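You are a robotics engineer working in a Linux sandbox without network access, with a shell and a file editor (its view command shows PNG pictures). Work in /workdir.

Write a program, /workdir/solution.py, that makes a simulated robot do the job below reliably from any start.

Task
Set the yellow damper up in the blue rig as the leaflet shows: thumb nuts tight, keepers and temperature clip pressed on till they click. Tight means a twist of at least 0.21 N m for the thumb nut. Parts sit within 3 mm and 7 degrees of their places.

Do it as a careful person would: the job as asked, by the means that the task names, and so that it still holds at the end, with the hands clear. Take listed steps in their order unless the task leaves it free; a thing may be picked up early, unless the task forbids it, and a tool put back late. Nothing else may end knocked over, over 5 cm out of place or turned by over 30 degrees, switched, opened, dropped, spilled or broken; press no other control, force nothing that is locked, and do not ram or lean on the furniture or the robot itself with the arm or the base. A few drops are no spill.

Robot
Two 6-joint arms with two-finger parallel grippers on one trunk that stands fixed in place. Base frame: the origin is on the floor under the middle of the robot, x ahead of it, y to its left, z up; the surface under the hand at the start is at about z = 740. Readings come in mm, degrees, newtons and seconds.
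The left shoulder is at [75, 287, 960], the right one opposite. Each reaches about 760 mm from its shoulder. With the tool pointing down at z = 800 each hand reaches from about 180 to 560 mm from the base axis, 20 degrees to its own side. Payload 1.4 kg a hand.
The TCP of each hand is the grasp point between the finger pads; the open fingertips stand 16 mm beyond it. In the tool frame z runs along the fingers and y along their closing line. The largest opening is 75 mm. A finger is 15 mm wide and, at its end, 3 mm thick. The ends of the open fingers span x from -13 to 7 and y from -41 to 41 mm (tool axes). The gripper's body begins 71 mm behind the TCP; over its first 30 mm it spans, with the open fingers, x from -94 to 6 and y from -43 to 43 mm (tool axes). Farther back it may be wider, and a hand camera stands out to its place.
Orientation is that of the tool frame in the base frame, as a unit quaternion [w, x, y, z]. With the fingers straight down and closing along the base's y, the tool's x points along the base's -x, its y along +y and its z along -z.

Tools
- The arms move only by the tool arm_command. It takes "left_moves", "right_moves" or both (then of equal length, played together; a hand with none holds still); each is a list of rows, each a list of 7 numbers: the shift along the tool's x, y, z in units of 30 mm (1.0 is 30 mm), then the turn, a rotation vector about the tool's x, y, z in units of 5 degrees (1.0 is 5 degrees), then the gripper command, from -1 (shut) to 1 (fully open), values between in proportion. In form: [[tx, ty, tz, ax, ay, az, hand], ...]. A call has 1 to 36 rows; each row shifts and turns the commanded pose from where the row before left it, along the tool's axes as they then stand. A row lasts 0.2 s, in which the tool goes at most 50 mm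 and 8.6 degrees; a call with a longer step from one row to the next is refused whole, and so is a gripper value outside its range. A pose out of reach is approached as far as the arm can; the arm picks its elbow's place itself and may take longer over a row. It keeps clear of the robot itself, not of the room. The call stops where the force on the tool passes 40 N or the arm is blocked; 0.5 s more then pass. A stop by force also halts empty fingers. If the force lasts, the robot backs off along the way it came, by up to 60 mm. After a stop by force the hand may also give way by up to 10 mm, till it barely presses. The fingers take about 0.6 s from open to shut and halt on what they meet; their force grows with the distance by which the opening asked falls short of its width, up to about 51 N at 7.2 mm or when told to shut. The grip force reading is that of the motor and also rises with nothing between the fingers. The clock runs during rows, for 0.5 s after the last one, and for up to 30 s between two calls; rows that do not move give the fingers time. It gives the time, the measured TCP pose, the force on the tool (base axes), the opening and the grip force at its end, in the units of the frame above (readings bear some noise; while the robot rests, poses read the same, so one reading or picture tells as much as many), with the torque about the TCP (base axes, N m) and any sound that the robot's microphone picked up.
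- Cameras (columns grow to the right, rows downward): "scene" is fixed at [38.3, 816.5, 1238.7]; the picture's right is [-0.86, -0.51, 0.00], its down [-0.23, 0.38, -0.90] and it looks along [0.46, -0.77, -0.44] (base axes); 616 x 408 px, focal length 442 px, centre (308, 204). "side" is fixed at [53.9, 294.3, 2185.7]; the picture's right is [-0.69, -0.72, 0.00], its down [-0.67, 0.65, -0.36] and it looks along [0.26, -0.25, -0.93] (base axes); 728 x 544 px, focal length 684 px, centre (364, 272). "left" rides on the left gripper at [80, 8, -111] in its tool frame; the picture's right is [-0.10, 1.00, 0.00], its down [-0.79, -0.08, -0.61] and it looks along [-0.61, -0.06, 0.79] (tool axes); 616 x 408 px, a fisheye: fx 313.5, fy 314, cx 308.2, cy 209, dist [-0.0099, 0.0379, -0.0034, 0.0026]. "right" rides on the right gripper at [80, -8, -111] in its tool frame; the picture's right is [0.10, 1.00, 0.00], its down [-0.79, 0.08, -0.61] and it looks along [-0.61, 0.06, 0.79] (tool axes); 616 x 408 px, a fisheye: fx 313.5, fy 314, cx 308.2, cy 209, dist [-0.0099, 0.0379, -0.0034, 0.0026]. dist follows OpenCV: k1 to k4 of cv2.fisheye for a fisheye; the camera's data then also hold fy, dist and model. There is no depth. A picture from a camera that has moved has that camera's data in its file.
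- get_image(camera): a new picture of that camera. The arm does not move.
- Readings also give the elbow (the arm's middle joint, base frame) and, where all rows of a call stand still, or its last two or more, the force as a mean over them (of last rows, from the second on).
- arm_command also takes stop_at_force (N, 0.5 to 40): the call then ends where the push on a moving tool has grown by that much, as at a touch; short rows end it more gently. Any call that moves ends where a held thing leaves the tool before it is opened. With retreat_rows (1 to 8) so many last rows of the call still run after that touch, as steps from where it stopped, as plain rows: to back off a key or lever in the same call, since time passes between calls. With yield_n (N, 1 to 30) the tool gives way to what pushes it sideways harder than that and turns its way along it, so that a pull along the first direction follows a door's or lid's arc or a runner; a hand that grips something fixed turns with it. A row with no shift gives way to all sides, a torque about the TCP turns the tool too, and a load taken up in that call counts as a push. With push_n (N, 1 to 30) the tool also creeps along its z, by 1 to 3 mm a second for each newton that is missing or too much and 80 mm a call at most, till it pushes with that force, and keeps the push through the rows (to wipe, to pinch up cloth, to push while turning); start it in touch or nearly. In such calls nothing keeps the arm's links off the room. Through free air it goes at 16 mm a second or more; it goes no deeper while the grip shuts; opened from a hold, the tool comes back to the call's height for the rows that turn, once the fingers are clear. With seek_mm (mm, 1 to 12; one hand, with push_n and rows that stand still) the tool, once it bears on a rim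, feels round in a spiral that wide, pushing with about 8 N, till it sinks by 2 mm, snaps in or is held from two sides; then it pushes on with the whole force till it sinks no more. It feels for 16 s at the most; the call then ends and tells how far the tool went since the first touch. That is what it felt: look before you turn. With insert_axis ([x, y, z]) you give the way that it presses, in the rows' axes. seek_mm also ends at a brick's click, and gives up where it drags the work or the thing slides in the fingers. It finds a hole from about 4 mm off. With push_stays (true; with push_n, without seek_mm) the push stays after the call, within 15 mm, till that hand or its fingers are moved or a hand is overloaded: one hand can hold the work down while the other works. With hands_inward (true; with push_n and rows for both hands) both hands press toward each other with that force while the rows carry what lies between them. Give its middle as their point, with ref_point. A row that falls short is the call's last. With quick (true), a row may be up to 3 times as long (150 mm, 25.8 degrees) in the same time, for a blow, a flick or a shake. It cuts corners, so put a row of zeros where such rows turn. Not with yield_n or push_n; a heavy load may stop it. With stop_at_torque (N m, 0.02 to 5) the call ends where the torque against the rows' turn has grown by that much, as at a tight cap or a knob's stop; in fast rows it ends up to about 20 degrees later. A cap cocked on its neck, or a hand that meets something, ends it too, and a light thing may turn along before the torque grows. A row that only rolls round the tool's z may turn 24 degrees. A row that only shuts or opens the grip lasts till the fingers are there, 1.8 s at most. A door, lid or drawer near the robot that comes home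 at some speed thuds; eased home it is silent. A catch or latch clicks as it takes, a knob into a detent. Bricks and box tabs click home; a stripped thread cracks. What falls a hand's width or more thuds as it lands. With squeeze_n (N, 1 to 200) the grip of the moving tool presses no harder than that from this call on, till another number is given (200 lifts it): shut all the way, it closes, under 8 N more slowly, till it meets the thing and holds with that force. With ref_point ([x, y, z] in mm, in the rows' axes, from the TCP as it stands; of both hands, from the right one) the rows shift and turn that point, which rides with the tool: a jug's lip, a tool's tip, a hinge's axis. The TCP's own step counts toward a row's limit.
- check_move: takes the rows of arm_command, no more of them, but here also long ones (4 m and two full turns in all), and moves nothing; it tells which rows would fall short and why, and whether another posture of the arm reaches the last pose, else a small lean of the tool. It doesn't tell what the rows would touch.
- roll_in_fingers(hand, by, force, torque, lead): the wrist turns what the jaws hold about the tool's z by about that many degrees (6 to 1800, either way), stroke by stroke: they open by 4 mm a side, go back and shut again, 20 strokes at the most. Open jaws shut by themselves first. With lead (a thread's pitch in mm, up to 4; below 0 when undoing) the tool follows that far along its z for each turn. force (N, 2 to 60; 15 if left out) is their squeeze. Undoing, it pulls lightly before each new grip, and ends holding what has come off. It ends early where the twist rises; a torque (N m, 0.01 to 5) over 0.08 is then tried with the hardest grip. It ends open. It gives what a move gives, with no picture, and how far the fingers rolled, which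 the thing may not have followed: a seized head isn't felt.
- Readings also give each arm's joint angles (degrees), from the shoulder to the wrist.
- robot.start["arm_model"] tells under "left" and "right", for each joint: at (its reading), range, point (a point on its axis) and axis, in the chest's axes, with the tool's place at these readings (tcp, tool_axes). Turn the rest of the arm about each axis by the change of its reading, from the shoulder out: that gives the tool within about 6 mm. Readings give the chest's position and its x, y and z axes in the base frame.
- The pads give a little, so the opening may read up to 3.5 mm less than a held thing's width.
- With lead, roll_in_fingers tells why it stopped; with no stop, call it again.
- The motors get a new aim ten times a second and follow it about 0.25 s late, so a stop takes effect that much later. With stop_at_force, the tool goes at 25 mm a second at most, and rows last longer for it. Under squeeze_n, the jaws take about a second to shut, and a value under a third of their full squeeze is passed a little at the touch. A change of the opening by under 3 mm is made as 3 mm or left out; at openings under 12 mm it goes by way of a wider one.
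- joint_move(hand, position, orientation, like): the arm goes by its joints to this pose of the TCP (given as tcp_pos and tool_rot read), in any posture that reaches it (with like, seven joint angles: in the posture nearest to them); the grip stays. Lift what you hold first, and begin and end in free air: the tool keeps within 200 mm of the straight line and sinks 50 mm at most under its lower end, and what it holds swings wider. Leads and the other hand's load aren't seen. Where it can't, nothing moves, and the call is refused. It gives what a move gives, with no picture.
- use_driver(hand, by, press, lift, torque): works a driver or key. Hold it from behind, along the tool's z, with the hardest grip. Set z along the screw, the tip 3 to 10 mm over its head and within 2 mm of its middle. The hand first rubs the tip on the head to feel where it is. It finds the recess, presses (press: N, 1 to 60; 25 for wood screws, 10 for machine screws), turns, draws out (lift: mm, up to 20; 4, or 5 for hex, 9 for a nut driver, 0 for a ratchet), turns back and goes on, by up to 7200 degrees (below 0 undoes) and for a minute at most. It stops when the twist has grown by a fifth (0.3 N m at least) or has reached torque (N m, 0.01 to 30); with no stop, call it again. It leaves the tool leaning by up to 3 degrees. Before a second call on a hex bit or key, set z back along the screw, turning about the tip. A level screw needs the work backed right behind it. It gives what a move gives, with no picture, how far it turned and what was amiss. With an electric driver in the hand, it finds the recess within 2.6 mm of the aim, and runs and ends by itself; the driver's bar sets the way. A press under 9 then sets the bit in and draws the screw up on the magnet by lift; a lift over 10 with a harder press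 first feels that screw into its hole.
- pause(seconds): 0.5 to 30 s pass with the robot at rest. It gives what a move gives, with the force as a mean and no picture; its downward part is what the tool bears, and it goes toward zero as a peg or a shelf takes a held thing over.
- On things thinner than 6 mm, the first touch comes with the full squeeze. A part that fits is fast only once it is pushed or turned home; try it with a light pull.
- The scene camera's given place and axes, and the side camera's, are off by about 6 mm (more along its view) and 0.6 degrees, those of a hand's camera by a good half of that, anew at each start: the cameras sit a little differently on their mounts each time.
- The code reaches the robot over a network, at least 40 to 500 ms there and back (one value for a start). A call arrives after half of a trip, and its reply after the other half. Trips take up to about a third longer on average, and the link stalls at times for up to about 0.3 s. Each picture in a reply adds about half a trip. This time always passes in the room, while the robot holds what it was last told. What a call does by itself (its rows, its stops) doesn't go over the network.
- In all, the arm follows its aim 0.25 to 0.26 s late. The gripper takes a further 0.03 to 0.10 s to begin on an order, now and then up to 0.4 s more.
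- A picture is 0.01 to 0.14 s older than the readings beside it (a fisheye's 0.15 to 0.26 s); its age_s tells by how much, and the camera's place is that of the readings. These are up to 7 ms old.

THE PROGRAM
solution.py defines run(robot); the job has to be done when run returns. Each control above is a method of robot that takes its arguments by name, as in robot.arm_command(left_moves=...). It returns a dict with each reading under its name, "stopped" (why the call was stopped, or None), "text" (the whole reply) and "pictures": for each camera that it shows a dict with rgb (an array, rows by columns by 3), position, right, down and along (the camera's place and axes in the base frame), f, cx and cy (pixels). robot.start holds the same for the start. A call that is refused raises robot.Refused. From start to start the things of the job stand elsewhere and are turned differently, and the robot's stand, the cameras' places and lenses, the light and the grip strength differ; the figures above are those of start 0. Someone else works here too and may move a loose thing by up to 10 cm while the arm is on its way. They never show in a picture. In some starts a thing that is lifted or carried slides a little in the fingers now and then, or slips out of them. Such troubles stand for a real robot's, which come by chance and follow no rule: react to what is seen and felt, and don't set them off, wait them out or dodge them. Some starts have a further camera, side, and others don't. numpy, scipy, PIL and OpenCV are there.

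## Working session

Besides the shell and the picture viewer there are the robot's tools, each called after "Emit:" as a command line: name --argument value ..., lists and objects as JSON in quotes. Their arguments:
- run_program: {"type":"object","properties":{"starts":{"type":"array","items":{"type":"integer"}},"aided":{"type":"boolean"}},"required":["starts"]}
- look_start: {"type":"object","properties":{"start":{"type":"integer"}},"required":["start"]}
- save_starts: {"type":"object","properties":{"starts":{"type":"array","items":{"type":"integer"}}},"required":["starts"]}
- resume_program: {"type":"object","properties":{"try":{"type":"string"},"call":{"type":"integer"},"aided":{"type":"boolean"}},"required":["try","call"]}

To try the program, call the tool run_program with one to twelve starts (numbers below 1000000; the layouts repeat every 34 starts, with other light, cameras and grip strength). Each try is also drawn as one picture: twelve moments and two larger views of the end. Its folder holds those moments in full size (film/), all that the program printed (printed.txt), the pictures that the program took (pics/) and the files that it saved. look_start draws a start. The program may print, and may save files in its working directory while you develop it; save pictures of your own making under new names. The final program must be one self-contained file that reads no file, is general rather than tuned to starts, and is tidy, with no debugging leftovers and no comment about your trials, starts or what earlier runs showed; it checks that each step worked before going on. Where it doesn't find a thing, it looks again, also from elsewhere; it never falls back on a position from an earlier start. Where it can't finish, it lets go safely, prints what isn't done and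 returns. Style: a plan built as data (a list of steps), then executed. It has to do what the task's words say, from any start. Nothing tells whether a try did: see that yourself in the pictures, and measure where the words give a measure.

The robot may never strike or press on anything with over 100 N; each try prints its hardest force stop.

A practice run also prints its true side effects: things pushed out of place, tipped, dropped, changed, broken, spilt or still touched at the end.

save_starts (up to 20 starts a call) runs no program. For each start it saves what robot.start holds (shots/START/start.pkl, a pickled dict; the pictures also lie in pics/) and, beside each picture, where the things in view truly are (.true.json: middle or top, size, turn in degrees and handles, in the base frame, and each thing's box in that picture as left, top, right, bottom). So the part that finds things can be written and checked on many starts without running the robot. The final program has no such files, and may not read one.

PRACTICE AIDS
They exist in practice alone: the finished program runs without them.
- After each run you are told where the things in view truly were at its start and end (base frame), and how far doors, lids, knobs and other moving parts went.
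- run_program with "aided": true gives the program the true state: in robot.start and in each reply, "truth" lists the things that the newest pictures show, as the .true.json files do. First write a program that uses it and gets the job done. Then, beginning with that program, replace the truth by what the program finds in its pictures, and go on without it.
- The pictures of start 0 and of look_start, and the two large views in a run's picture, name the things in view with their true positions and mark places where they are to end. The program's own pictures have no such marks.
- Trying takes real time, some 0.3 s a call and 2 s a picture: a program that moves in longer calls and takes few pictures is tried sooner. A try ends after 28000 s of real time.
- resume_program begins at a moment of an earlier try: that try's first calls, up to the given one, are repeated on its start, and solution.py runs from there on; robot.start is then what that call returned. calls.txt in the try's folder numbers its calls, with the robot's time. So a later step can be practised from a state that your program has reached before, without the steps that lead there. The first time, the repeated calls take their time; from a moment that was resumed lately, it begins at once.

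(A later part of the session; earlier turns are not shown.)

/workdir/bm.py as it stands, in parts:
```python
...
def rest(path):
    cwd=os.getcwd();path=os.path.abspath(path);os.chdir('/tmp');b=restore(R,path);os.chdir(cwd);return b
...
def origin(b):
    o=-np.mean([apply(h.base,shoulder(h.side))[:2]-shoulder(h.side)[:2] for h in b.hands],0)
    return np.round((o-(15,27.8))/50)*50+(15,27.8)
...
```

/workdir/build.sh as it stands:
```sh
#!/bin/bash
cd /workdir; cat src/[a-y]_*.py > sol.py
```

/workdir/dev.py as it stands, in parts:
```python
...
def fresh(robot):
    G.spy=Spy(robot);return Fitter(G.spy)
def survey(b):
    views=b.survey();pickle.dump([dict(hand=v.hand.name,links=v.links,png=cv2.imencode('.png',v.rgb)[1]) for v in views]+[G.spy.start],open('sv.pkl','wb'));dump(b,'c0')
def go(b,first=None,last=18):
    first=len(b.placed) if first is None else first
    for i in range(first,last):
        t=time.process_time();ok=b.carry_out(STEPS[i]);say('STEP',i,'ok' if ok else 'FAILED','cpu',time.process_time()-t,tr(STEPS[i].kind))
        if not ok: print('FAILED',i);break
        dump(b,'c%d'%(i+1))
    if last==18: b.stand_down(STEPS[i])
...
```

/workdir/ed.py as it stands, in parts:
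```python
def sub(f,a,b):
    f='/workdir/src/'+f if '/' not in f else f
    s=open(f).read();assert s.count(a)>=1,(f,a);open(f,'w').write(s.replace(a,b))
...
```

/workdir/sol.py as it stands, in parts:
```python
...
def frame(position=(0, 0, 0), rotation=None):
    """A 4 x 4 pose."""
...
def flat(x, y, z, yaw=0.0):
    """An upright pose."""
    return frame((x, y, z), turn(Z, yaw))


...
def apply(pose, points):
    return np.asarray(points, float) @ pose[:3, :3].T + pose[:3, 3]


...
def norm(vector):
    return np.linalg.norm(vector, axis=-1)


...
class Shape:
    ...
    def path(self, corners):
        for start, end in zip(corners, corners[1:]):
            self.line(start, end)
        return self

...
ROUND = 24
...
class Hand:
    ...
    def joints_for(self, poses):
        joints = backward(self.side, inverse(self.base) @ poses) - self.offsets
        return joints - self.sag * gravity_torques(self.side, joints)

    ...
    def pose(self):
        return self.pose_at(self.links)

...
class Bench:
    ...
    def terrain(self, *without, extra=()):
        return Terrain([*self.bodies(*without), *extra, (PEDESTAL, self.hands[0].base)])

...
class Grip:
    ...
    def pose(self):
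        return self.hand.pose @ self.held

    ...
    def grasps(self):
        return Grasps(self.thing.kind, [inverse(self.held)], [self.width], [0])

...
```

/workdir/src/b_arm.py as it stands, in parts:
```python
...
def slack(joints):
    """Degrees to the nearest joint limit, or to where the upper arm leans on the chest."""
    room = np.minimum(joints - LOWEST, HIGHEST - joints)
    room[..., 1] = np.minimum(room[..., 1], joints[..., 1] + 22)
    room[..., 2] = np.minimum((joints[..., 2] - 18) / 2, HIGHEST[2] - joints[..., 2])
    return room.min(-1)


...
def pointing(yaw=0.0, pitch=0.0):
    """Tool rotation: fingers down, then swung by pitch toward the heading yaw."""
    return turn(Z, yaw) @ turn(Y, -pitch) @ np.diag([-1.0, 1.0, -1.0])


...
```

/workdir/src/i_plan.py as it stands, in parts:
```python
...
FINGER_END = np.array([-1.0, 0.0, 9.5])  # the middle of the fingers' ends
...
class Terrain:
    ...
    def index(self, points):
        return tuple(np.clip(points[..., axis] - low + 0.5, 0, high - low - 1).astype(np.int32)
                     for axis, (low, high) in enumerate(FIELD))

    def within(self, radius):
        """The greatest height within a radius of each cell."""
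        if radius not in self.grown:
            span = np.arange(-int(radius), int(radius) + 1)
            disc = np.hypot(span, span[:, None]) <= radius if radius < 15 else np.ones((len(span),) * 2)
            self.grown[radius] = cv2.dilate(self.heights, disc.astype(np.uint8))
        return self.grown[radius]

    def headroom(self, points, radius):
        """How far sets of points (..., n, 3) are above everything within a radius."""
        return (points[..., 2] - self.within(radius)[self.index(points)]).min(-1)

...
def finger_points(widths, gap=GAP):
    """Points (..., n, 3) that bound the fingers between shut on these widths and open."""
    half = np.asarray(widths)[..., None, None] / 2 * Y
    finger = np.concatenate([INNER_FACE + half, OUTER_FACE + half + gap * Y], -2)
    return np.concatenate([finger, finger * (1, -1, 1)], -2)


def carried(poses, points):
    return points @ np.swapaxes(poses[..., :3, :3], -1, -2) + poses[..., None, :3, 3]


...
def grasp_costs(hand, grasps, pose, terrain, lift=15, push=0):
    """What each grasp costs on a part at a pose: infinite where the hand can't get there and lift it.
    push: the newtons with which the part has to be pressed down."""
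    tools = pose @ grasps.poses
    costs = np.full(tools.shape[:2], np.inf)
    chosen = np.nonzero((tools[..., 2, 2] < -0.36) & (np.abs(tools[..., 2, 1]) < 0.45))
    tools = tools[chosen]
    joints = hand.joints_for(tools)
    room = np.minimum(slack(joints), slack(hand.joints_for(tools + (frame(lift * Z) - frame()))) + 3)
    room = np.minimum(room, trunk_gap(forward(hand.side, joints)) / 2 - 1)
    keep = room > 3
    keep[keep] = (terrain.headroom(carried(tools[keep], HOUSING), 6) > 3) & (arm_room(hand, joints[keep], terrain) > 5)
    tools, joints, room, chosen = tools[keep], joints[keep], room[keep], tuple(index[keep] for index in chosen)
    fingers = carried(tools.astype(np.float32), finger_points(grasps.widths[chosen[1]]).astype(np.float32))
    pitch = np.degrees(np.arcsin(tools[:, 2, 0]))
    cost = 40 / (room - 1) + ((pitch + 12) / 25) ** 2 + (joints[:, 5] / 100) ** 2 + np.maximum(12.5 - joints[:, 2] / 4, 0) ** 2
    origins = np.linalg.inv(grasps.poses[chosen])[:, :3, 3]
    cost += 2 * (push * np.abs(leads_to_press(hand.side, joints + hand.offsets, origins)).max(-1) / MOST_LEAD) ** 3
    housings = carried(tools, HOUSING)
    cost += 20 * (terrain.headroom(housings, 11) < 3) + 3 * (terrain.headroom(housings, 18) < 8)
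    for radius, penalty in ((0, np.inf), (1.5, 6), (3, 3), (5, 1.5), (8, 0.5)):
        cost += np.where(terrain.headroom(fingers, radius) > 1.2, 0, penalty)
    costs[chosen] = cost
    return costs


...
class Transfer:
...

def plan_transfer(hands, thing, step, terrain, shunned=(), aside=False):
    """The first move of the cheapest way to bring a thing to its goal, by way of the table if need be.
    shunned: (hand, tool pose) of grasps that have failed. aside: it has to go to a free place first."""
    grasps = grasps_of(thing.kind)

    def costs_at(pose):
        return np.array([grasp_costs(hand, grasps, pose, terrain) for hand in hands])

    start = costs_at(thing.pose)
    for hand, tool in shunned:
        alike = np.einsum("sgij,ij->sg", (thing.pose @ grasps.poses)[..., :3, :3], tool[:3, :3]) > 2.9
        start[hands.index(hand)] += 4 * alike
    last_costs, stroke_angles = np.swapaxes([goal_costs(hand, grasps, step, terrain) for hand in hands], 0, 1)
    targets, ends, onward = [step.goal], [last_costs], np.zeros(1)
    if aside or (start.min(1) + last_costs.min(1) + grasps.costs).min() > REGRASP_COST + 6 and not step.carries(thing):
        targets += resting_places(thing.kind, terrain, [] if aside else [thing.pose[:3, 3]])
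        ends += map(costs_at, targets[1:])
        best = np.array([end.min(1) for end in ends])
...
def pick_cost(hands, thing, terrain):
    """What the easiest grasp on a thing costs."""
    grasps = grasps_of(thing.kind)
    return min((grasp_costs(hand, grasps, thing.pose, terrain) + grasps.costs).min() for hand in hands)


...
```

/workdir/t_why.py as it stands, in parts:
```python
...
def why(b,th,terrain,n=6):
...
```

```bash
cd /workdir; cat src/d_parts.py; cat src/d_models.py | sed -n 1,80p; cat bm.py
```

```text
# ---------------------------------------------------------------- the parts (z = 0 at the bottom)

def ring(radius, bore, height, bevel, foot=0.6):
    shape = Shape(1.2).cylinder((0, 0), radius, (foot, height - 0.1), "foot sides")
    return shape.circle((0, 0, height), radius - bevel).circle((0, 0, height), bore)


def block(xs, ys, height, holes, pin_top):
    """A block with dowel holes and an upright pin at the origin."""
    shape = Shape(1.5).box(xs, ys, (0.2, height), "top foot sides")
    for hole in holes:
        shape.circle((*hole, height), 4.2)
    return shape.cylinder((0, 0), 4.9, (height, pin_top - 0.2), "sides").circle((0, 0, pin_top), 3.8)


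def bush_shape():
    return ring(14.2, 5.1, 27.2, 0.35, 20).cylinder((0, 0), 10.35, (2, 20), "foot sides")


def keeper_shape():
    return Shape(1.0).cylinder((0, 0), 7.8, (0.5, 13), "foot sides").cylinder((0, 0), 5.9, (13, 14.7), "top")


def damper_shape():
    shape = Shape(1.5)
    for y in (-125, 125):
        shape.cylinder((0, y), 16.8, (8.6, 27.2), "top foot sides").circle((0, y, 28), 11.8)
    shape.spacing = 2.5
    shape.cylinder((0, 18), 18, (-16.7, 104.9), "top foot sides", 1).cylinder((0, 18), 5.3, (-108, -16.7), "sides", 1)
    return shape.circle((0, 54.6, 18), 18, 1).circle((0, 75.7, 18), 18, 1)


def sensor_shape():
    shape = Shape(1.2)
    for y in (-100, 100):
        shape.cylinder((0, y), 7.3, (5, 11.3), "top").circle((0, y, 11.3), 3.9)
    shape.spacing = 2.0
    shape.box((-8, 8), (-23, 85), (1.7, 14.2), "top foot sides").rectangle((-4.7, 4.7), (-0.2, 60.2), 15.9)
    return shape.cylinder((0, 8), 2.5, (-93, -23), "", 1)


def clip_shape():
    shape = Shape(1.5).box((-22.7, 22.7), (-9.6, 9.6), (26.2, 30.5), "top foot sides")
    for xs in ((-22.7, -19), (19, 22.7)):
        shape.box(xs, (-9.6, 9.6), (0.5, 26.2), "foot sides")
    shape.box((-11.8, 11.8), (-9.6, 9.6), (31, 46), "sides").rectangle((-11.6, 11.6), (-8.2, 8.2), 47.5)
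    return shape.circle((-5, 0, 48.3), 1.9).circle((5, 0, 48.3), 1.9)


def stand_shape():
    shape = Shape(2.0).box((-25, 25), (-55, 55), (0.5, 6), "top")
    for y in (-30, 30):
        shape.cylinder((0, y), 8, (6, 19), "").cylinder((0, y), 3.5, (19, 26), "")
    return shape


def leaflet_shape():
    """The leaflet, which leans back from its foot at x = 0."""
    shape, lean = Shape(4.0), 0.554
    for z in range(0, 280, 20):
        shape.box((lean * z, lean * z + 40), (-210, 210), (z, z + 20), "")
    return shape.path([(100 * lean, -210, 100), (0, -210, 2), (0, 210, 2), (100 * lean, 210, 100)])


def holds(points, axes, width, cost=0.0):
    """Ways to pinch a part: where the fingers' ends meet it, and along which axis. Later points cost more."""
    return [(np.array(point, float), axis, width, cost + 0.25 * rank) for rank, point in enumerate(points) for axis in axes]


def round_holds(ys, z, rises, width, cost=0.0):
    """Ways to pinch a round bar that lies along y at a height z, also with the hand rolled about it."""
    return [hold for roll in range(-24, 25, 8) for hold in holds(
        [(0, y, z) + rise * turn(Y, roll) @ Z for y in ys for rise in rises],
        [turn(Y, roll) @ axis for axis in ACROSS], width, cost + abs(roll) / 8)]


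def up(x, y, heights):
    return [(x, y, z) for z in heights]


ACROSS, LENGTHWISE = (X, -X), (Y, -Y)
ALL_ROUND = [turn(Z, yaw) @ X for yaw in range(0, 360, 15)]
UPRIGHT = frame()
ROUND = 24


@dataclass(eq=False)
class Kind:
    name: str
    shape: Shape
    colours: tuple             # its colours, as the pictures are sorted into them
    level: float               # the height at which its outline is sought
    symmetry: int = 1          # how many times it repeats in a turn about its z
    holds: list = field(default_factory=list)
    rests: tuple = (UPRIGHT,)  # the poses in which it can lie on the table
    lookalikes: tuple = ()     # the moves about its middle after which its outline is about the same
    plainly: float = 0.35      # the share of its edges that pictures confirm at the least
    weight: float = 0.0        # N, where it matters
    eyes: tuple = ((0, 0, 0),)  # where it goes on pins, if they are far apart


LEAFLET = Kind("leaflet", leaflet_shape(), ("grey", "teal", "blue"), 2,
               lookalikes=[flat(0, y, 0) for y in (-50, -25, 25, 50)])
STAND = Kind("washer stand", stand_shape(), ("grey",), 2, 2)
LOAD_CELL = Kind("load cell", block((-18, 18), (-18, 80), 20, [(0, 41), (0, 67)], 71), ("grey", "purple"), 18, 1,
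                 holds([(0, y, 14) for y in (32, 42, 22)], ACROSS, 36) + holds(up(0, 0, (36, 46)), ALL_ROUND, 9.6, 2),
                 lookalikes=[flat(0, 0, 0, 180)], weight=2.3)
CROSSHEAD = Kind("crosshead", block((-28, 28), (-42, 17), 20, [(-17, -28), (17, -28)], 71), ("red",), 9, 1,
                 holds([(0, y, 14) for y in (-12, -4)], ACROSS, 56) + holds([(0, -12.5, 14)], LENGTHWISE, 59)
                 + holds(up(0, 0, (36, 46)), ALL_ROUND, 9.6, 1),
                 lookalikes=[flat(0, 0, 0, yaw) for yaw in (90, 180, 270)], weight=1.9)
SPACER = Kind("spacer", ring(14.65, 5.1, 12, 0.6), ("teal",), 8, ROUND, holds(up(0, 0, (9.5, 11, 12.5, 14)), [X], 29))
DAMPER = Kind("damper", damper_shape(), ("yellow", "green", "grey"), 18, 1,
              round_holds((25, 35, 45, 55), 18, (-3, 1), 36), weight=6.3, eyes=((0, 125, 0), (0, -125, 0)))
BUSH = Kind("bush", bush_shape(), ("red",), 18, ROUND, holds(up(0, 0, (24, 26, 28, 30)), [X], 29))
WASHER = Kind("washer", ring(15.7, 5.6, 3.1, 0), ("grey",), 2, ROUND, holds(up(0, 0, (3, 4.5, 6)), [X], 32), plainly=0.17)
NUT = Kind("thumb nut", ring(14.8, 5.5, 15.6, 0.4, 6).cylinder((0, 0), 10, (0, 6), ""), ("yellow",), 8, ROUND,
           holds(up(0, 0, (10, 11.5, 13, 14.5)), [X], 30), plainly=0.3)
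SENSOR = Kind("sensor", sensor_shape(), ("purple", "grey"), 8, 1,
              holds([(0, y, z) for y in (20, 5, 35, 50) for z in (10, 13)], ACROSS, 16)
              + round_holds((-42, -52), 8, (2.5, 4.5), 5, 10), eyes=((0, 100, 0), (0, -100, 0)))
KEEPER = Kind("keeper", keeper_shape(), ("grey",), 8, ROUND, holds(up(0, 0, (9.5, 11, 12.5, 14)), [X], 16))
CLIP = Kind("temperature clip", clip_shape(), ("green",), 8, 2,
            holds([(0, y, z) for z in (41, 44) for y in (0, 4)], ACROSS, 24) + holds(up(0, 0, (38, 41)), [Y], 20, 5)
            + holds([(0, y, 24) for y in (2, 4.5)], ACROSS, 45.4, 1) + holds([(0, y, 36.6) for y in (2, 4.5)], (Z, -Z), 21.5, 2),
            (frame((0, 25, 9.8), turn(X, 90)), UPRIGHT))
SADDLE = Kind("saddle", block((-46, 46), (-13, 13), 11.7, [(-34, 0), (34, 0)], 45), ("grey",), 8, 2,
              holds(up(0, 0, (9.5, 11, 12.5)), [Y], 26) + holds(up(0, 0, (25, 30)), ALL_ROUND[:12], 9.6, 1))
WEIGHT = Kind("weight", ring(24.8, 5.4, 13.2, 0), ("grey",), 8, ROUND, holds(up(0, 0, (9.5, 11, 12.5, 14)), [X], 50),
              weight=1.7)


@dataclass(eq=False)
class Thing:
    kind: Kind
    pose: np.ndarray

    @property
    def body(self):
        return self.kind.shape, self.pose

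    @property
    def eyes(self):
        return apply(self.pose, self.kind.eyes)

    def distance(self, points):
        return self.kind.shape.distance(apply(inverse(self.pose), points))

    def overlaps(self, other):
        return other.distance(apply(self.pose, self.kind.shape.points)).min() < -2 or self.apart(other.pose) < 12

    def apart(self, pose):
        """How far its middle is from where it would be at that pose."""
        return norm(apply(self.pose, self.kind.shape.middle) - apply(pose, self.kind.shape.middle))


# ---------------------------------------------------------------- the rig and the hand

TABLE = 740.0
PLATE = np.array([[-88.0, 58.0], [-243.0, 247.4]])
FULL_OPENING = 75.0


def rig_shape():
    """The rig; x = 0 is the damper's axis and z = 0 the table."""
    rig = Shape(2.5).box(*PLATE, (2, 12), "top foot")
    rig.box(PLATE[0] + (2, -2), PLATE[1] + (2, -2), (0, 14), "")
    rig.box((-22.2, 22.2), (126.2, 230.4), (12, 18.4), "top")
    rig.box((-31.4, 31.4), (-150.2, -81.7), (12, 18.3), "top")
    rig.box((-75.3, -31), (-118.1, -97.7), (12, 18.3), "")
    rig.path([(-33, -118.1, 18.4), (-75.3, -118.1, 18.4), (-75.3, -97.7, 18.4), (-33, -97.7, 18.4)])
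    rig.box((-28, 28), (-243, -163), (12, 61.5), "")
    rig.rectangle((-40.1, -27.6), (156.8, 217.3), 14.3).rectangle((-15.3, 15.3), (-233.1, -172.5), 62.4)
    rig.spacing = 1.2
    for x, y in itertools.product((-75.9, 46.3), (-230.9, 235.2)):
        rig.circle((x, y, 16.6), 4.1)
    for dowel in ((0, 214), (0, 188), (17, -131), (-17, -131)):
        rig.cylinder(dowel, 3.9, (20, 41.6))
    for post in ((34, 27), (-34, 27)):
        rig.cylinder(post, 3.8, (18, 100.6), "top").cylinder(post, 8.1, (12, 18), "top")
    for stud in ((-66, 92), (-66, -108)):
        rig.cylinder(stud, 6.9, (12, 33), "top").cylinder(stud, 2.9, (33, 50.3))
    return rig


def finger_outlines():
    """The open fingers' outlines as their camera sees them, in the tool frame."""
    fingers = Shape(1.5)
    for side in (-1, 1):
        for outline in ([(-7.2, 0.5, 14), (-14.7, 0.5, 7), (-42.2, 0.5, -35)],
                        [(6, 3.7, 11), (7.6, 6.8, -13.5), (7.4, 20.2, -45)]):
            fingers.path([(x, side * (FULL_OPENING / 2 + y), z) for x, y, z in outline])
    fingers.spacing = 0.25
    for side in (-1, 1):
        fingers.line((4, side * 38.0, 18.7), (4, side * 40.0, 18.7))
    return fingers


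def finger_pieces(opening):
    """Corners of the convex pieces of the fingers and of their rack, in the tool frame."""
    levels = [(17, -8, 6, 3.5), (-13.5, -28, 8, 7), (-62, -60, 10, 27)]  # z, back, front, thickness
    pieces = [np.array([(x, side * (opening / 2 + y), z) for z, back, front, thickness in pair
                        for x in (back, front) for y in (0, thickness)])
              for pair in zip(levels, levels[1:]) for side in (-1, 1)]
    return pieces + [np.array(list(itertools.product((-60, 10), (y, y + 25), (-56, -100))), float)
                     for y in np.arange(-62.5, 60, 25)]


def finger_skin():
    """Points on the inner and outer faces of the finger on the +y side, as if the grip were shut."""
    inner, outer = [], []
    for z in (17, 12, 7, 1, -5, -11, -18, -25, -32, -40, -48, -56, -64):
        back, front, thickness = (np.interp(-z, (-17, 13.5, 62), ends) for ends in ((-8, -44, -96), (6, 8, 10), (3.3, 8, 27)))
        for x in np.linspace(back, front, int((front - back) / (5 if z > -5 else 8)) + 2):
            inner += [(x, 0, z)] * (z > -20)
            outer.append((x, thickness, z))
    return np.array(inner), np.array(outer)


RIG = rig_shape()
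INNER_FACE, OUTER_FACE = finger_skin()
PEDESTAL = Shape().box((150, 165), (-700, 700), (TABLE, 865), "")  # the robot's, in the base frame
GRIPPER_BODY = Shape().box((-96, 10), (-45, 45), (-110, -56), "").box((-60, 10), (-62, 62), (-100, -60), "")
CAMERA_BODY = Shape().box((-13, 13), (-21, 21), (-24, 8), "")
HOUSING = np.vstack([GRIPPER_BODY.skin(16), apply(frame((80, 0, -111), turn(Y, -38)), CAMERA_BODY.skin(14)),
                     np.linspace((10, 0, -125), (80, 0, -120), 6),
                     Shape().cylinder((-44, 0), 36, (-200, -110), "").skin(24)])


import os,sys,glob,json
os.environ['OMP_NUM_THREADS']='1'
from dev import *
import dev
class R: start={};Refused=Exception
MID={'load cell':(0,31,35.5),'crosshead':(0,-12.5,35.5),'damper':(0,0,18),'spacer':(0,0,6),'bush':(0,0,13.5),'washer':(0,0,1.5),'weight':(0,0,7),'sensor':(0,0,8),'saddle':(0,0,22.5),'thumb nut':(0,0,8),'keeper':(0,0,7.5)}
sol.note=lambda *a:None
def rest(path):
    cwd=os.getcwd();path=os.path.abspath(path);os.chdir('/tmp');b=restore(R,path);os.chdir(cwd);return b
def load(d):
    b=rest(d+'/c0.pkl');sv=pickle.load(open(d+'/sv.pkl','rb'));st=sv[-1];views=[]
    for r in sv[:-1]:
        h=next(h for h in b.hands if h.name==r['hand']);p=dict(st['pictures'][h.name]);p['rgb']=cv2.imdecode(r['png'],1)
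        v=View(p,h.pose_at(r['links'])@h.mount);v.hand,v.links=h,r['links'];h.width=75;h.hide_fingers(v);views.append(v)
    return b,views
def truth(s):
    T={}
    for f in glob.glob(f'/workdir/shots/{s%34}/pics/*.true.json'):
        for t in json.load(open(f))['things']: T[(t['name'],tuple(t['centre']))]=t
    return list(T.values())
def start_of(d): return int(d.rstrip('/').split('start')[-1])
def origin(b):
    o=-np.mean([apply(h.base,shoulder(h.side))[:2]-shoulder(h.side)[:2] for h in b.hands],0)
    return np.round((o-(15,27.8))/50)*50+(15,27.8)
def errors(b,s):
    o=np.r_[origin(b),740];out=[]
    for t in truth(s):
        k=next(k for k,n in TRUE.items() if n==t['name']);c=[x for x in b.loose if x.kind.name==k]
        if not c: out.append((k,999,0));continue
        x=min(c,key=lambda x:norm(apply(x.pose,MID[k])+o-t['centre']))
        out.append((k,norm((apply(x.pose,MID[k])+o-t['centre'])),wrap(yaw_of(x.pose)-t['yaw']-90,360/x.kind.symmetry)*(x.kind.symmetry<5)))
    return out
def mosaic(views,area=((-300,400),(-600,600)),z=5,cell=1.0):
    P=cells(np.array(area),z,cell);acc=np.zeros(P.shape);W=np.zeros(P.shape[:2])
    for v in views:
        px=v.project(P);t=v.pose[:3,3]-P;w=(300**2*t[...,2]/norm(t)**3)**6*sample(v.free,px,cv2.INTER_NEAREST)
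        acc+=sample(v.rgb,px)*w[...,None];W+=w
    return (acc/(W[...,None]+1e-30)).astype(np.uint8)[...,::-1].copy()
def overlay(b,views,area=((-300,400),(-600,600)),cell=1.0):
    im=mosaic(views,area,5,cell)
    for t in b.loose+b.placed:
        for p in apply(t.pose,t.kind.shape.points[::2]):
            cv2.circle(im,(int((p[1]-area[1][0])/cell),int((p[0]-area[0][0])/cell)),0,(255,0,255))
    return im[::-1,::-1].copy()
def draw(v,bodies,k=2,col=(255,0,255),im=None):
    if im is None: im=cv2.resize(v.rgb[...,::-1].copy(),None,fx=k,fy=k,interpolation=cv2.INTER_CUBIC)
    for u in v.project(v.visible_edges(bodies)[0]): cv2.circle(im,tuple(((u+.5)*k*16-8).astype(int)),10,col,-1,cv2.LINE_AA,4)
    return im
def grid(ims,cols,out='/workdir/v/a.png'):
    ims=list(ims)
    while len(ims)%cols: ims.append(ims[0]*0)
    cv2.imwrite(out,np.vstack([np.hstack(ims[i:i+cols]) for i in range(0,len(ims),cols)]))
def report(b,d):
    e=errors(b,start_of(d))
    print(d,origin(b),'missing',[k.name for k in b.missing()],'bad',[(k,round(x,1),round(y)) for k,x,y in e if x>2.5 or abs(y)>2],'leaflet',[(t.pose[:2,3].round(),round(yaw_of(t.pose))) for t in b.loose if t.kind is LEAFLET],flush=True)
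if __name__=='__main__':
    for d in sorted(sum([glob.glob('runs/'+a) for a in sys.argv[2:]],[]),key=start_of):
        if sys.argv[1]=='saved': b=rest(d+'/c0.pkl')
        else: b,views=load(d);b.loose=[];b.take_stock(views,TOP)
        report(b,d)
```

```bash
cd /workdir; cat /tmp/pl1.txt; ps aux | grep python | head; python - <<'E'
from t_why import *
b=rest('runs/039_start25/c0.pkl');th=min(b.loose,key=lambda t:norm(t.pose[:2,3]-(93,-130)));print(th.kind.name,th.pose[:3,3],origin(b));why(b,th,b.terrain(th),10)
for t in b.loose: print(t.kind.name,t.pose[:3,3].round())
E
```

```text
0 [515.  -22.2] 14:l46>l29>l8 15:r18 41s
1 [415.  177.8] 4:l44>l14 12:l17 14:l47>l29>l7 31s
2 [565.   77.8] 0:l24>l4 [weight(88,-176)>r36(-180,-140)] 14:l33>l10 33s
3 [465.  177.8] 0:l21>l3 4:l29>l6 14:l47>l28>l5 39s
4 [465.   77.8] 1:r20>l4 4:l28>l4 14:l28>l5 35s
5 [515.  -22.2] 14:l36>l8 24s
6 [565.  127.8] 0:l26>l5 14:l36>l11 15:r22>l3 37s
7 [465.   77.8] 3:l21 12:l20 14:l28>l5 32s
8 [515.  127.8] 1:r22>r5 14:l43>l28>l6 43s
9 [465.   27.8] 14:l42>l27>l5 40s
10 [465.  -22.2] 11:l21 14:l47>r29>l6 39s
11 [465.   27.8] 1:r21>r3 14:l28>l5 37s
12 [615.   77.8] [spacer(124,230)>l77(-200,-60)] 1:r16 14:l57>l39>l17 16:r19 17:r19>l5 45s
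19 [515.  127.8] 0:l16 [sensor(70,100)>l54(-240,-60)] 14:l35>l6 15:r20>l2 37s
22 [515.   77.8] [bush(108,-3)>l21(-19,320)] 11:l20>r6 12:l17 14:l36>l6 28s
24 [515.   77.8] [keeper(108,-156)>r34(-120,-20)] 14:l51>l27>l5 39s
28 [515.   77.8] 14:l44>l27>l6 15:r23>l2 42s
agent     5856  0.0  0.0   4320  2668 ?        S    08:51   0:00 grep python
keeper [  93.19 -130.62   -0.  ] [565.   77.8]
   3.5 r J3 23 room 9 pitch -35 yaw -0 house 6 6 9 fing 2.3 arm 77 trunk 327 at [ 0.  0. 12.]
   3.4 r J3 23 room 9 pitch -35 yaw -0 house 4 4 8 fing 0.8 arm 76 trunk 327 at [ 0.  0. 11.]
   3.3 r J3 23 room 9 pitch -35 yaw -0 house 7 7 11 fing 3.8 arm 79 trunk 327 at [ 0.  0. 14.]
   2.1 l J3 31 room 17 pitch -50 yaw -45 house 2 2 2 fing 3.8 arm 97 trunk 357 at [ 0.  0. 14.]
   0.6 l J3 31 room 17 pitch -50 yaw -45 house 1 1 1 fing 2.3 arm 96 trunk 357 at [ 0.  0. 12.]
   -0.9 l J3 31 room 17 pitch -50 yaw -45 house -1 -1 -1 fing 0.8 arm 94 trunk 357 at [ 0.  0. 11.]
   -2.2 l J3 37 room 23 pitch -50 yaw -30 house -11 -2 2 fing 3.8 arm 74 trunk 334 at [-0. -0. 14.]
   -2.6 r J3 24 room 10 pitch -35 yaw -0 house 3 3 6 fing -0.7 arm 74 trunk 327 at [0. 0. 9.]
   -2.7 l J3 31 room 17 pitch -50 yaw -45 house -2 -2 -2 fing -0.7 arm 93 trunk 357 at [ 0.  0. 10.]
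   -3.7 l J3 37 room 23 pitch -50 yaw -30 house -13 -4 1 fing 2.3 arm 72 trunk 334 at [-0. -0. 12.]
leaflet [176.  72.   0.]
damper [-235.  -51.    0.]
washer stand [-79. 356.   0.]
sensor [-146.   90.   -0.]
saddle [ -85. -524.    0.]
load cell [ 41. 415.  -0.]
crosshead [ 135. -233.    0.]
weight [-146. -255.    0.]
weight [ -13. -419.   -0.]
temperature clip [-260.  382.   10.]
thumb nut [ -37. -339.   -0.]
thumb nut [-191.  420.    0.]
spacer [-135. -331.   -0.]
spacer [-230.  291.    0.]
bush [-221. -252.   -0.]
bush [ 35. 291.  -0.]
keeper [  93. -131.   -0.]
keeper [-114.  259.    0.]
washer [-68. 385.  19.]
washer [-89. 328.  19.]
```

```bash
cd /workdir; kill 5731; cat ed.py; grep -n "def slack" -A12 src/b_arm.py; grep -n "def trunk_gap" -A14 src/b_arm.py
python - <<'E'
from ed import *
sub('src/i_plan.py',"(terrain.headroom(carried(tools[keep], HOUSING), 6) > 3)","(terrain.headroom(carried(tools[keep], HOUSING), 5) > 1)") if False else None
from t_why import *
b=rest('runs/039_start25/c0.pkl');th=min(b.loose,key=lambda t:norm(t.pose[:2,3]-(93,-130)))
terrain=b.terrain(th)
rows=[]
for hand in b.hands:
  for z in (12.5,14,15.5):
    for pitch in np.arange(20,55,2.5):
      for yaw in np.arange(-75,76,5):
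        T=frame(th.pose[:3,3]+z*Z,pointing(yaw,pitch))@frame(-FINGER_END)
        q=hand.joints_for(T)
        if q[2]<22 or slack(q)<0: continue
        H=apply(T,HOUSING);F=apply(T,finger_points(16))
        hh=[terrain.headroom(H,r) for r in (11,6,3)]
        i=np.argmin(H[:,2]-terrain.within(6)[terrain.index(H)])
        rows.append((min((q[2]-24),hh[1]*2),hand.name,z,pitch,yaw,q[2].round(),np.round(hh,1),terrain.headroom(F,0).round(1),H[i].round(),HOUSING[i].round()))
rows.sort(key=lambda r:-r[0])
for r in rows[:16]: print(*r)
E
```

```text
def sub(f,a,b):
    f='/workdir/src/'+f if '/' not in f else f
    s=open(f).read();assert s.count(a)>=1,(f,a);open(f,'w').write(s.replace(a,b))
def between(f,a,b,new):
    f='/workdir/src/'+f
    s=open(f).read();i=s.index(a);j=s.index(b,i) if b else len(s);open(f,'w').write(s[:i]+new+s[j:])
65:def slack(joints):
66-    """Degrees to the nearest joint limit, or to where the upper arm leans on the chest."""
67-    room = np.minimum(joints - LOWEST, HIGHEST - joints)
68-    room[..., 1] = np.minimum(room[..., 1], joints[..., 1] + 22)
69-    room[..., 2] = np.minimum((joints[..., 2] - 18) / 2, HIGHEST[2] - joints[..., 2])
70-    return room.min(-1)
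71-
72-
73-def trunk_gap(poses):
74-    """How far tool poses in the base frame are from where the arm refuses to go."""
75-    balls = np.array([(73, 0, -127, 13), (-22, 0, -35, 42), (-30, 0, -84, 58)])
76-    centres = poses[..., ::2, :3] @ balls[:, :3].T + poses[..., ::2, 3:] - ((172,), (871,))
77-    return (np.linalg.norm(np.maximum(centres, 0), axis=-2) - balls[:, 3]).min(-1)
73:def trunk_gap(poses):
74-    """How far tool poses in the base frame are from where the arm refuses to go."""
75-    balls = np.array([(73, 0, -127, 13), (-22, 0, -35, 42), (-30, 0, -84, 58)])
76-    centres = poses[..., ::2, :3] @ balls[:, :3].T + poses[..., ::2, 3:] - ((172,), (871,))
77-    return (np.linalg.norm(np.maximum(centres, 0), axis=-2) - balls[:, 3]).min(-1)
78-
79-
80-def jacobian(side, joints, point):
81-    """How a point of the tool shifts (mm) and turns (degrees) for a degree of each joint."""
82-    pose, points, axes = skeleton(side, joints)
83-    return np.c_[np.radians(np.cross(axes, apply(pose, point) - points)), axes].T
84-
85-
86-def gravity_torques(side, joints):
87-    """About what each joint bears of the arm's own weight (N m)."""
15.279281855779288 right 15.5 42.5 5 56.0 [-13.2   7.6  14.8] 5.2 [  33. -183.   69.] [ 10. -46. -73.]
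12.279281855779288 right 14 42.5 5 56.0 [-14.7   6.1  13.3] 3.7 [  33. -183.   68.] [ 10. -46. -73.]
10.590356213562416 right 15.5 40.0 5 50.0 [-20.1   5.3  17.8] 5.3 [ -33. -163.   67.] [  65.  -21. -113.]
9.279281855779288 right 12.5 42.5 5 56.0 [-16.2   4.6  11.8] 2.2 [  33. -183.   66.] [ 10. -46. -73.]
7.590356213562416 right 14 40.0 5 50.0 [-21.6   3.8  16.3] 3.8 [ -33. -163.   65.] [  65.  -21. -113.]
7.270048324558331 left 15.5 50.0 -40 35.0 [3.6 3.6 3.6] 5.3 [-25. -59.  18.] [ 85. -21. -97.]
7.270048324558331 left 15.5 50.0 -35 36.0 [1.  3.6 3.6] 5.3 [-31. -69.  18.] [ 85. -21. -97.]
6.90460862863203 left 15.5 50.0 -45 31.0 [3.6 3.6 3.6] 5.3 [-18. -49.  18.] [ 85. -21. -97.]
6.059840861265787 right 15.5 35.0 5 30.0 [-8.5  3.9 16.3] 5.3 [ -32. -163.   65.] [  75.  -21. -105.]
4.818300334327077 right 14 35.0 5 30.0 [-10.    2.4  14.8] 3.8 [ -32. -163.   64.] [  75.  -21. -105.]
4.59035621356243 right 12.5 40.0 5 50.0 [-23.1   2.3  14.8] 2.3 [ -33. -163.   64.] [  65.  -21. -113.]
4.483754120054769 right 15.5 37.5 -5 32.0 [2.2 2.2 4.9] 5.3 [ -59. -110.   53.] [  98.    7. -114.]
4.483754120054769 right 15.5 37.5 0 38.0 [2.2 2.2 2.2] 5.3 [ -61. -110.   53.] [  98.   21. -114.]
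4.270048324558331 left 14 50.0 -45 31.0 [2.1 2.1 2.1] 3.8 [-18. -49.  16.] [ 85. -21. -97.]
4.270048324558331 left 14 50.0 -40 35.0 [2.1 2.1 2.1] 3.8 [-25. -59.  16.] [ 85. -21. -97.]
4.270048324558331 left 14 50.0 -35 36.0 [-0.5  2.1  2.1] 3.8 [-31. -69.  16.] [ 85. -21. -97.]bash: kill: (5731) - No such process
```

```bash
cd /workdir; python - <<'E'
from ed import *
sub('i_plan.py','''    start = costs_at(thing.pose)
''','''    thing.pose = min(spins(thing), key=lambda pose: (costs_at(pose) + grasps.costs).min())
    start = costs_at(thing.pose)
''')
sub('i_plan.py','''def plan_transfer(''','''def spins(thing):
    """The poses that are all the same for a thing, but offer different grasps."""
    return [thing.pose @ flat(0, 0, 0, yaw) for yaw in ((0, 5, 10) if thing.kind.symmetry == ROUND else (0,))]


def plan_transfer(''')
sub('i_plan.py','''    return min((grasp_costs(hand, grasps, thing.pose, terrain) + grasps.costs).min() for hand in hands)''',
'''    return min((grasp_costs(hand, grasps, pose, terrain) + grasps.costs).min() for hand in hands for pose in spins(thing))''')
E
./build.sh; export OMP_NUM_THREADS=1; (python pl.py 039_start25 039_start15 039_start21 040_start29 > /tmp/a.txt &  python pl.py 040_start12 038_start2 040_start32 > /tmp/b.txt; python bm.py redo '039_start20' >> /tmp/b.txt; wait); cat /tmp/a.txt /tmp/b.txt
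```

```text
15 [615.   77.8] [keeper(101,142)>l55(-239,-60)] 0:l26>l6 1:r29>r7 11:r35>l12 14:l42>l19 15:r15 16:l15 17:r22>l5 62s
21 [465.  127.8] 0:l21>l3 4:r53>l7 13:r21 14:l35>l5 54s
25 [565.   77.8] 0:l22>l4 [keeper(93,-130)>r47(-160,-80)] 14:l48>l31>l9 62s
29 [465.   27.8] 3:r16 11:l22>r6 14:l43>r27>l5 46s
2 [565.   77.8] 0:l24>l4 [weight(88,-176)>r36(-180,-140)] 14:l33>l10 56s
12 [615.   77.8] 1:r16 2:l21 14:l57>l39>l17 16:r19 17:r19>l5 58s
32 [515.   77.8] 11:l15 14:l47>l29>l7 16:r44 50s
runs/039_start20 [415.   77.8] missing [] bad [] leaflet [(array([175.,   7.]), 2)]
```

```bash
cd /workdir; cat > solution.py <<'E'
import sys;sys.path.insert(0,'/workdir')
from dev import *
def run(robot):
    b=fresh(robot);survey(b);go(b)
E
cp -r src src_bak4
```

```text
(no output)
```

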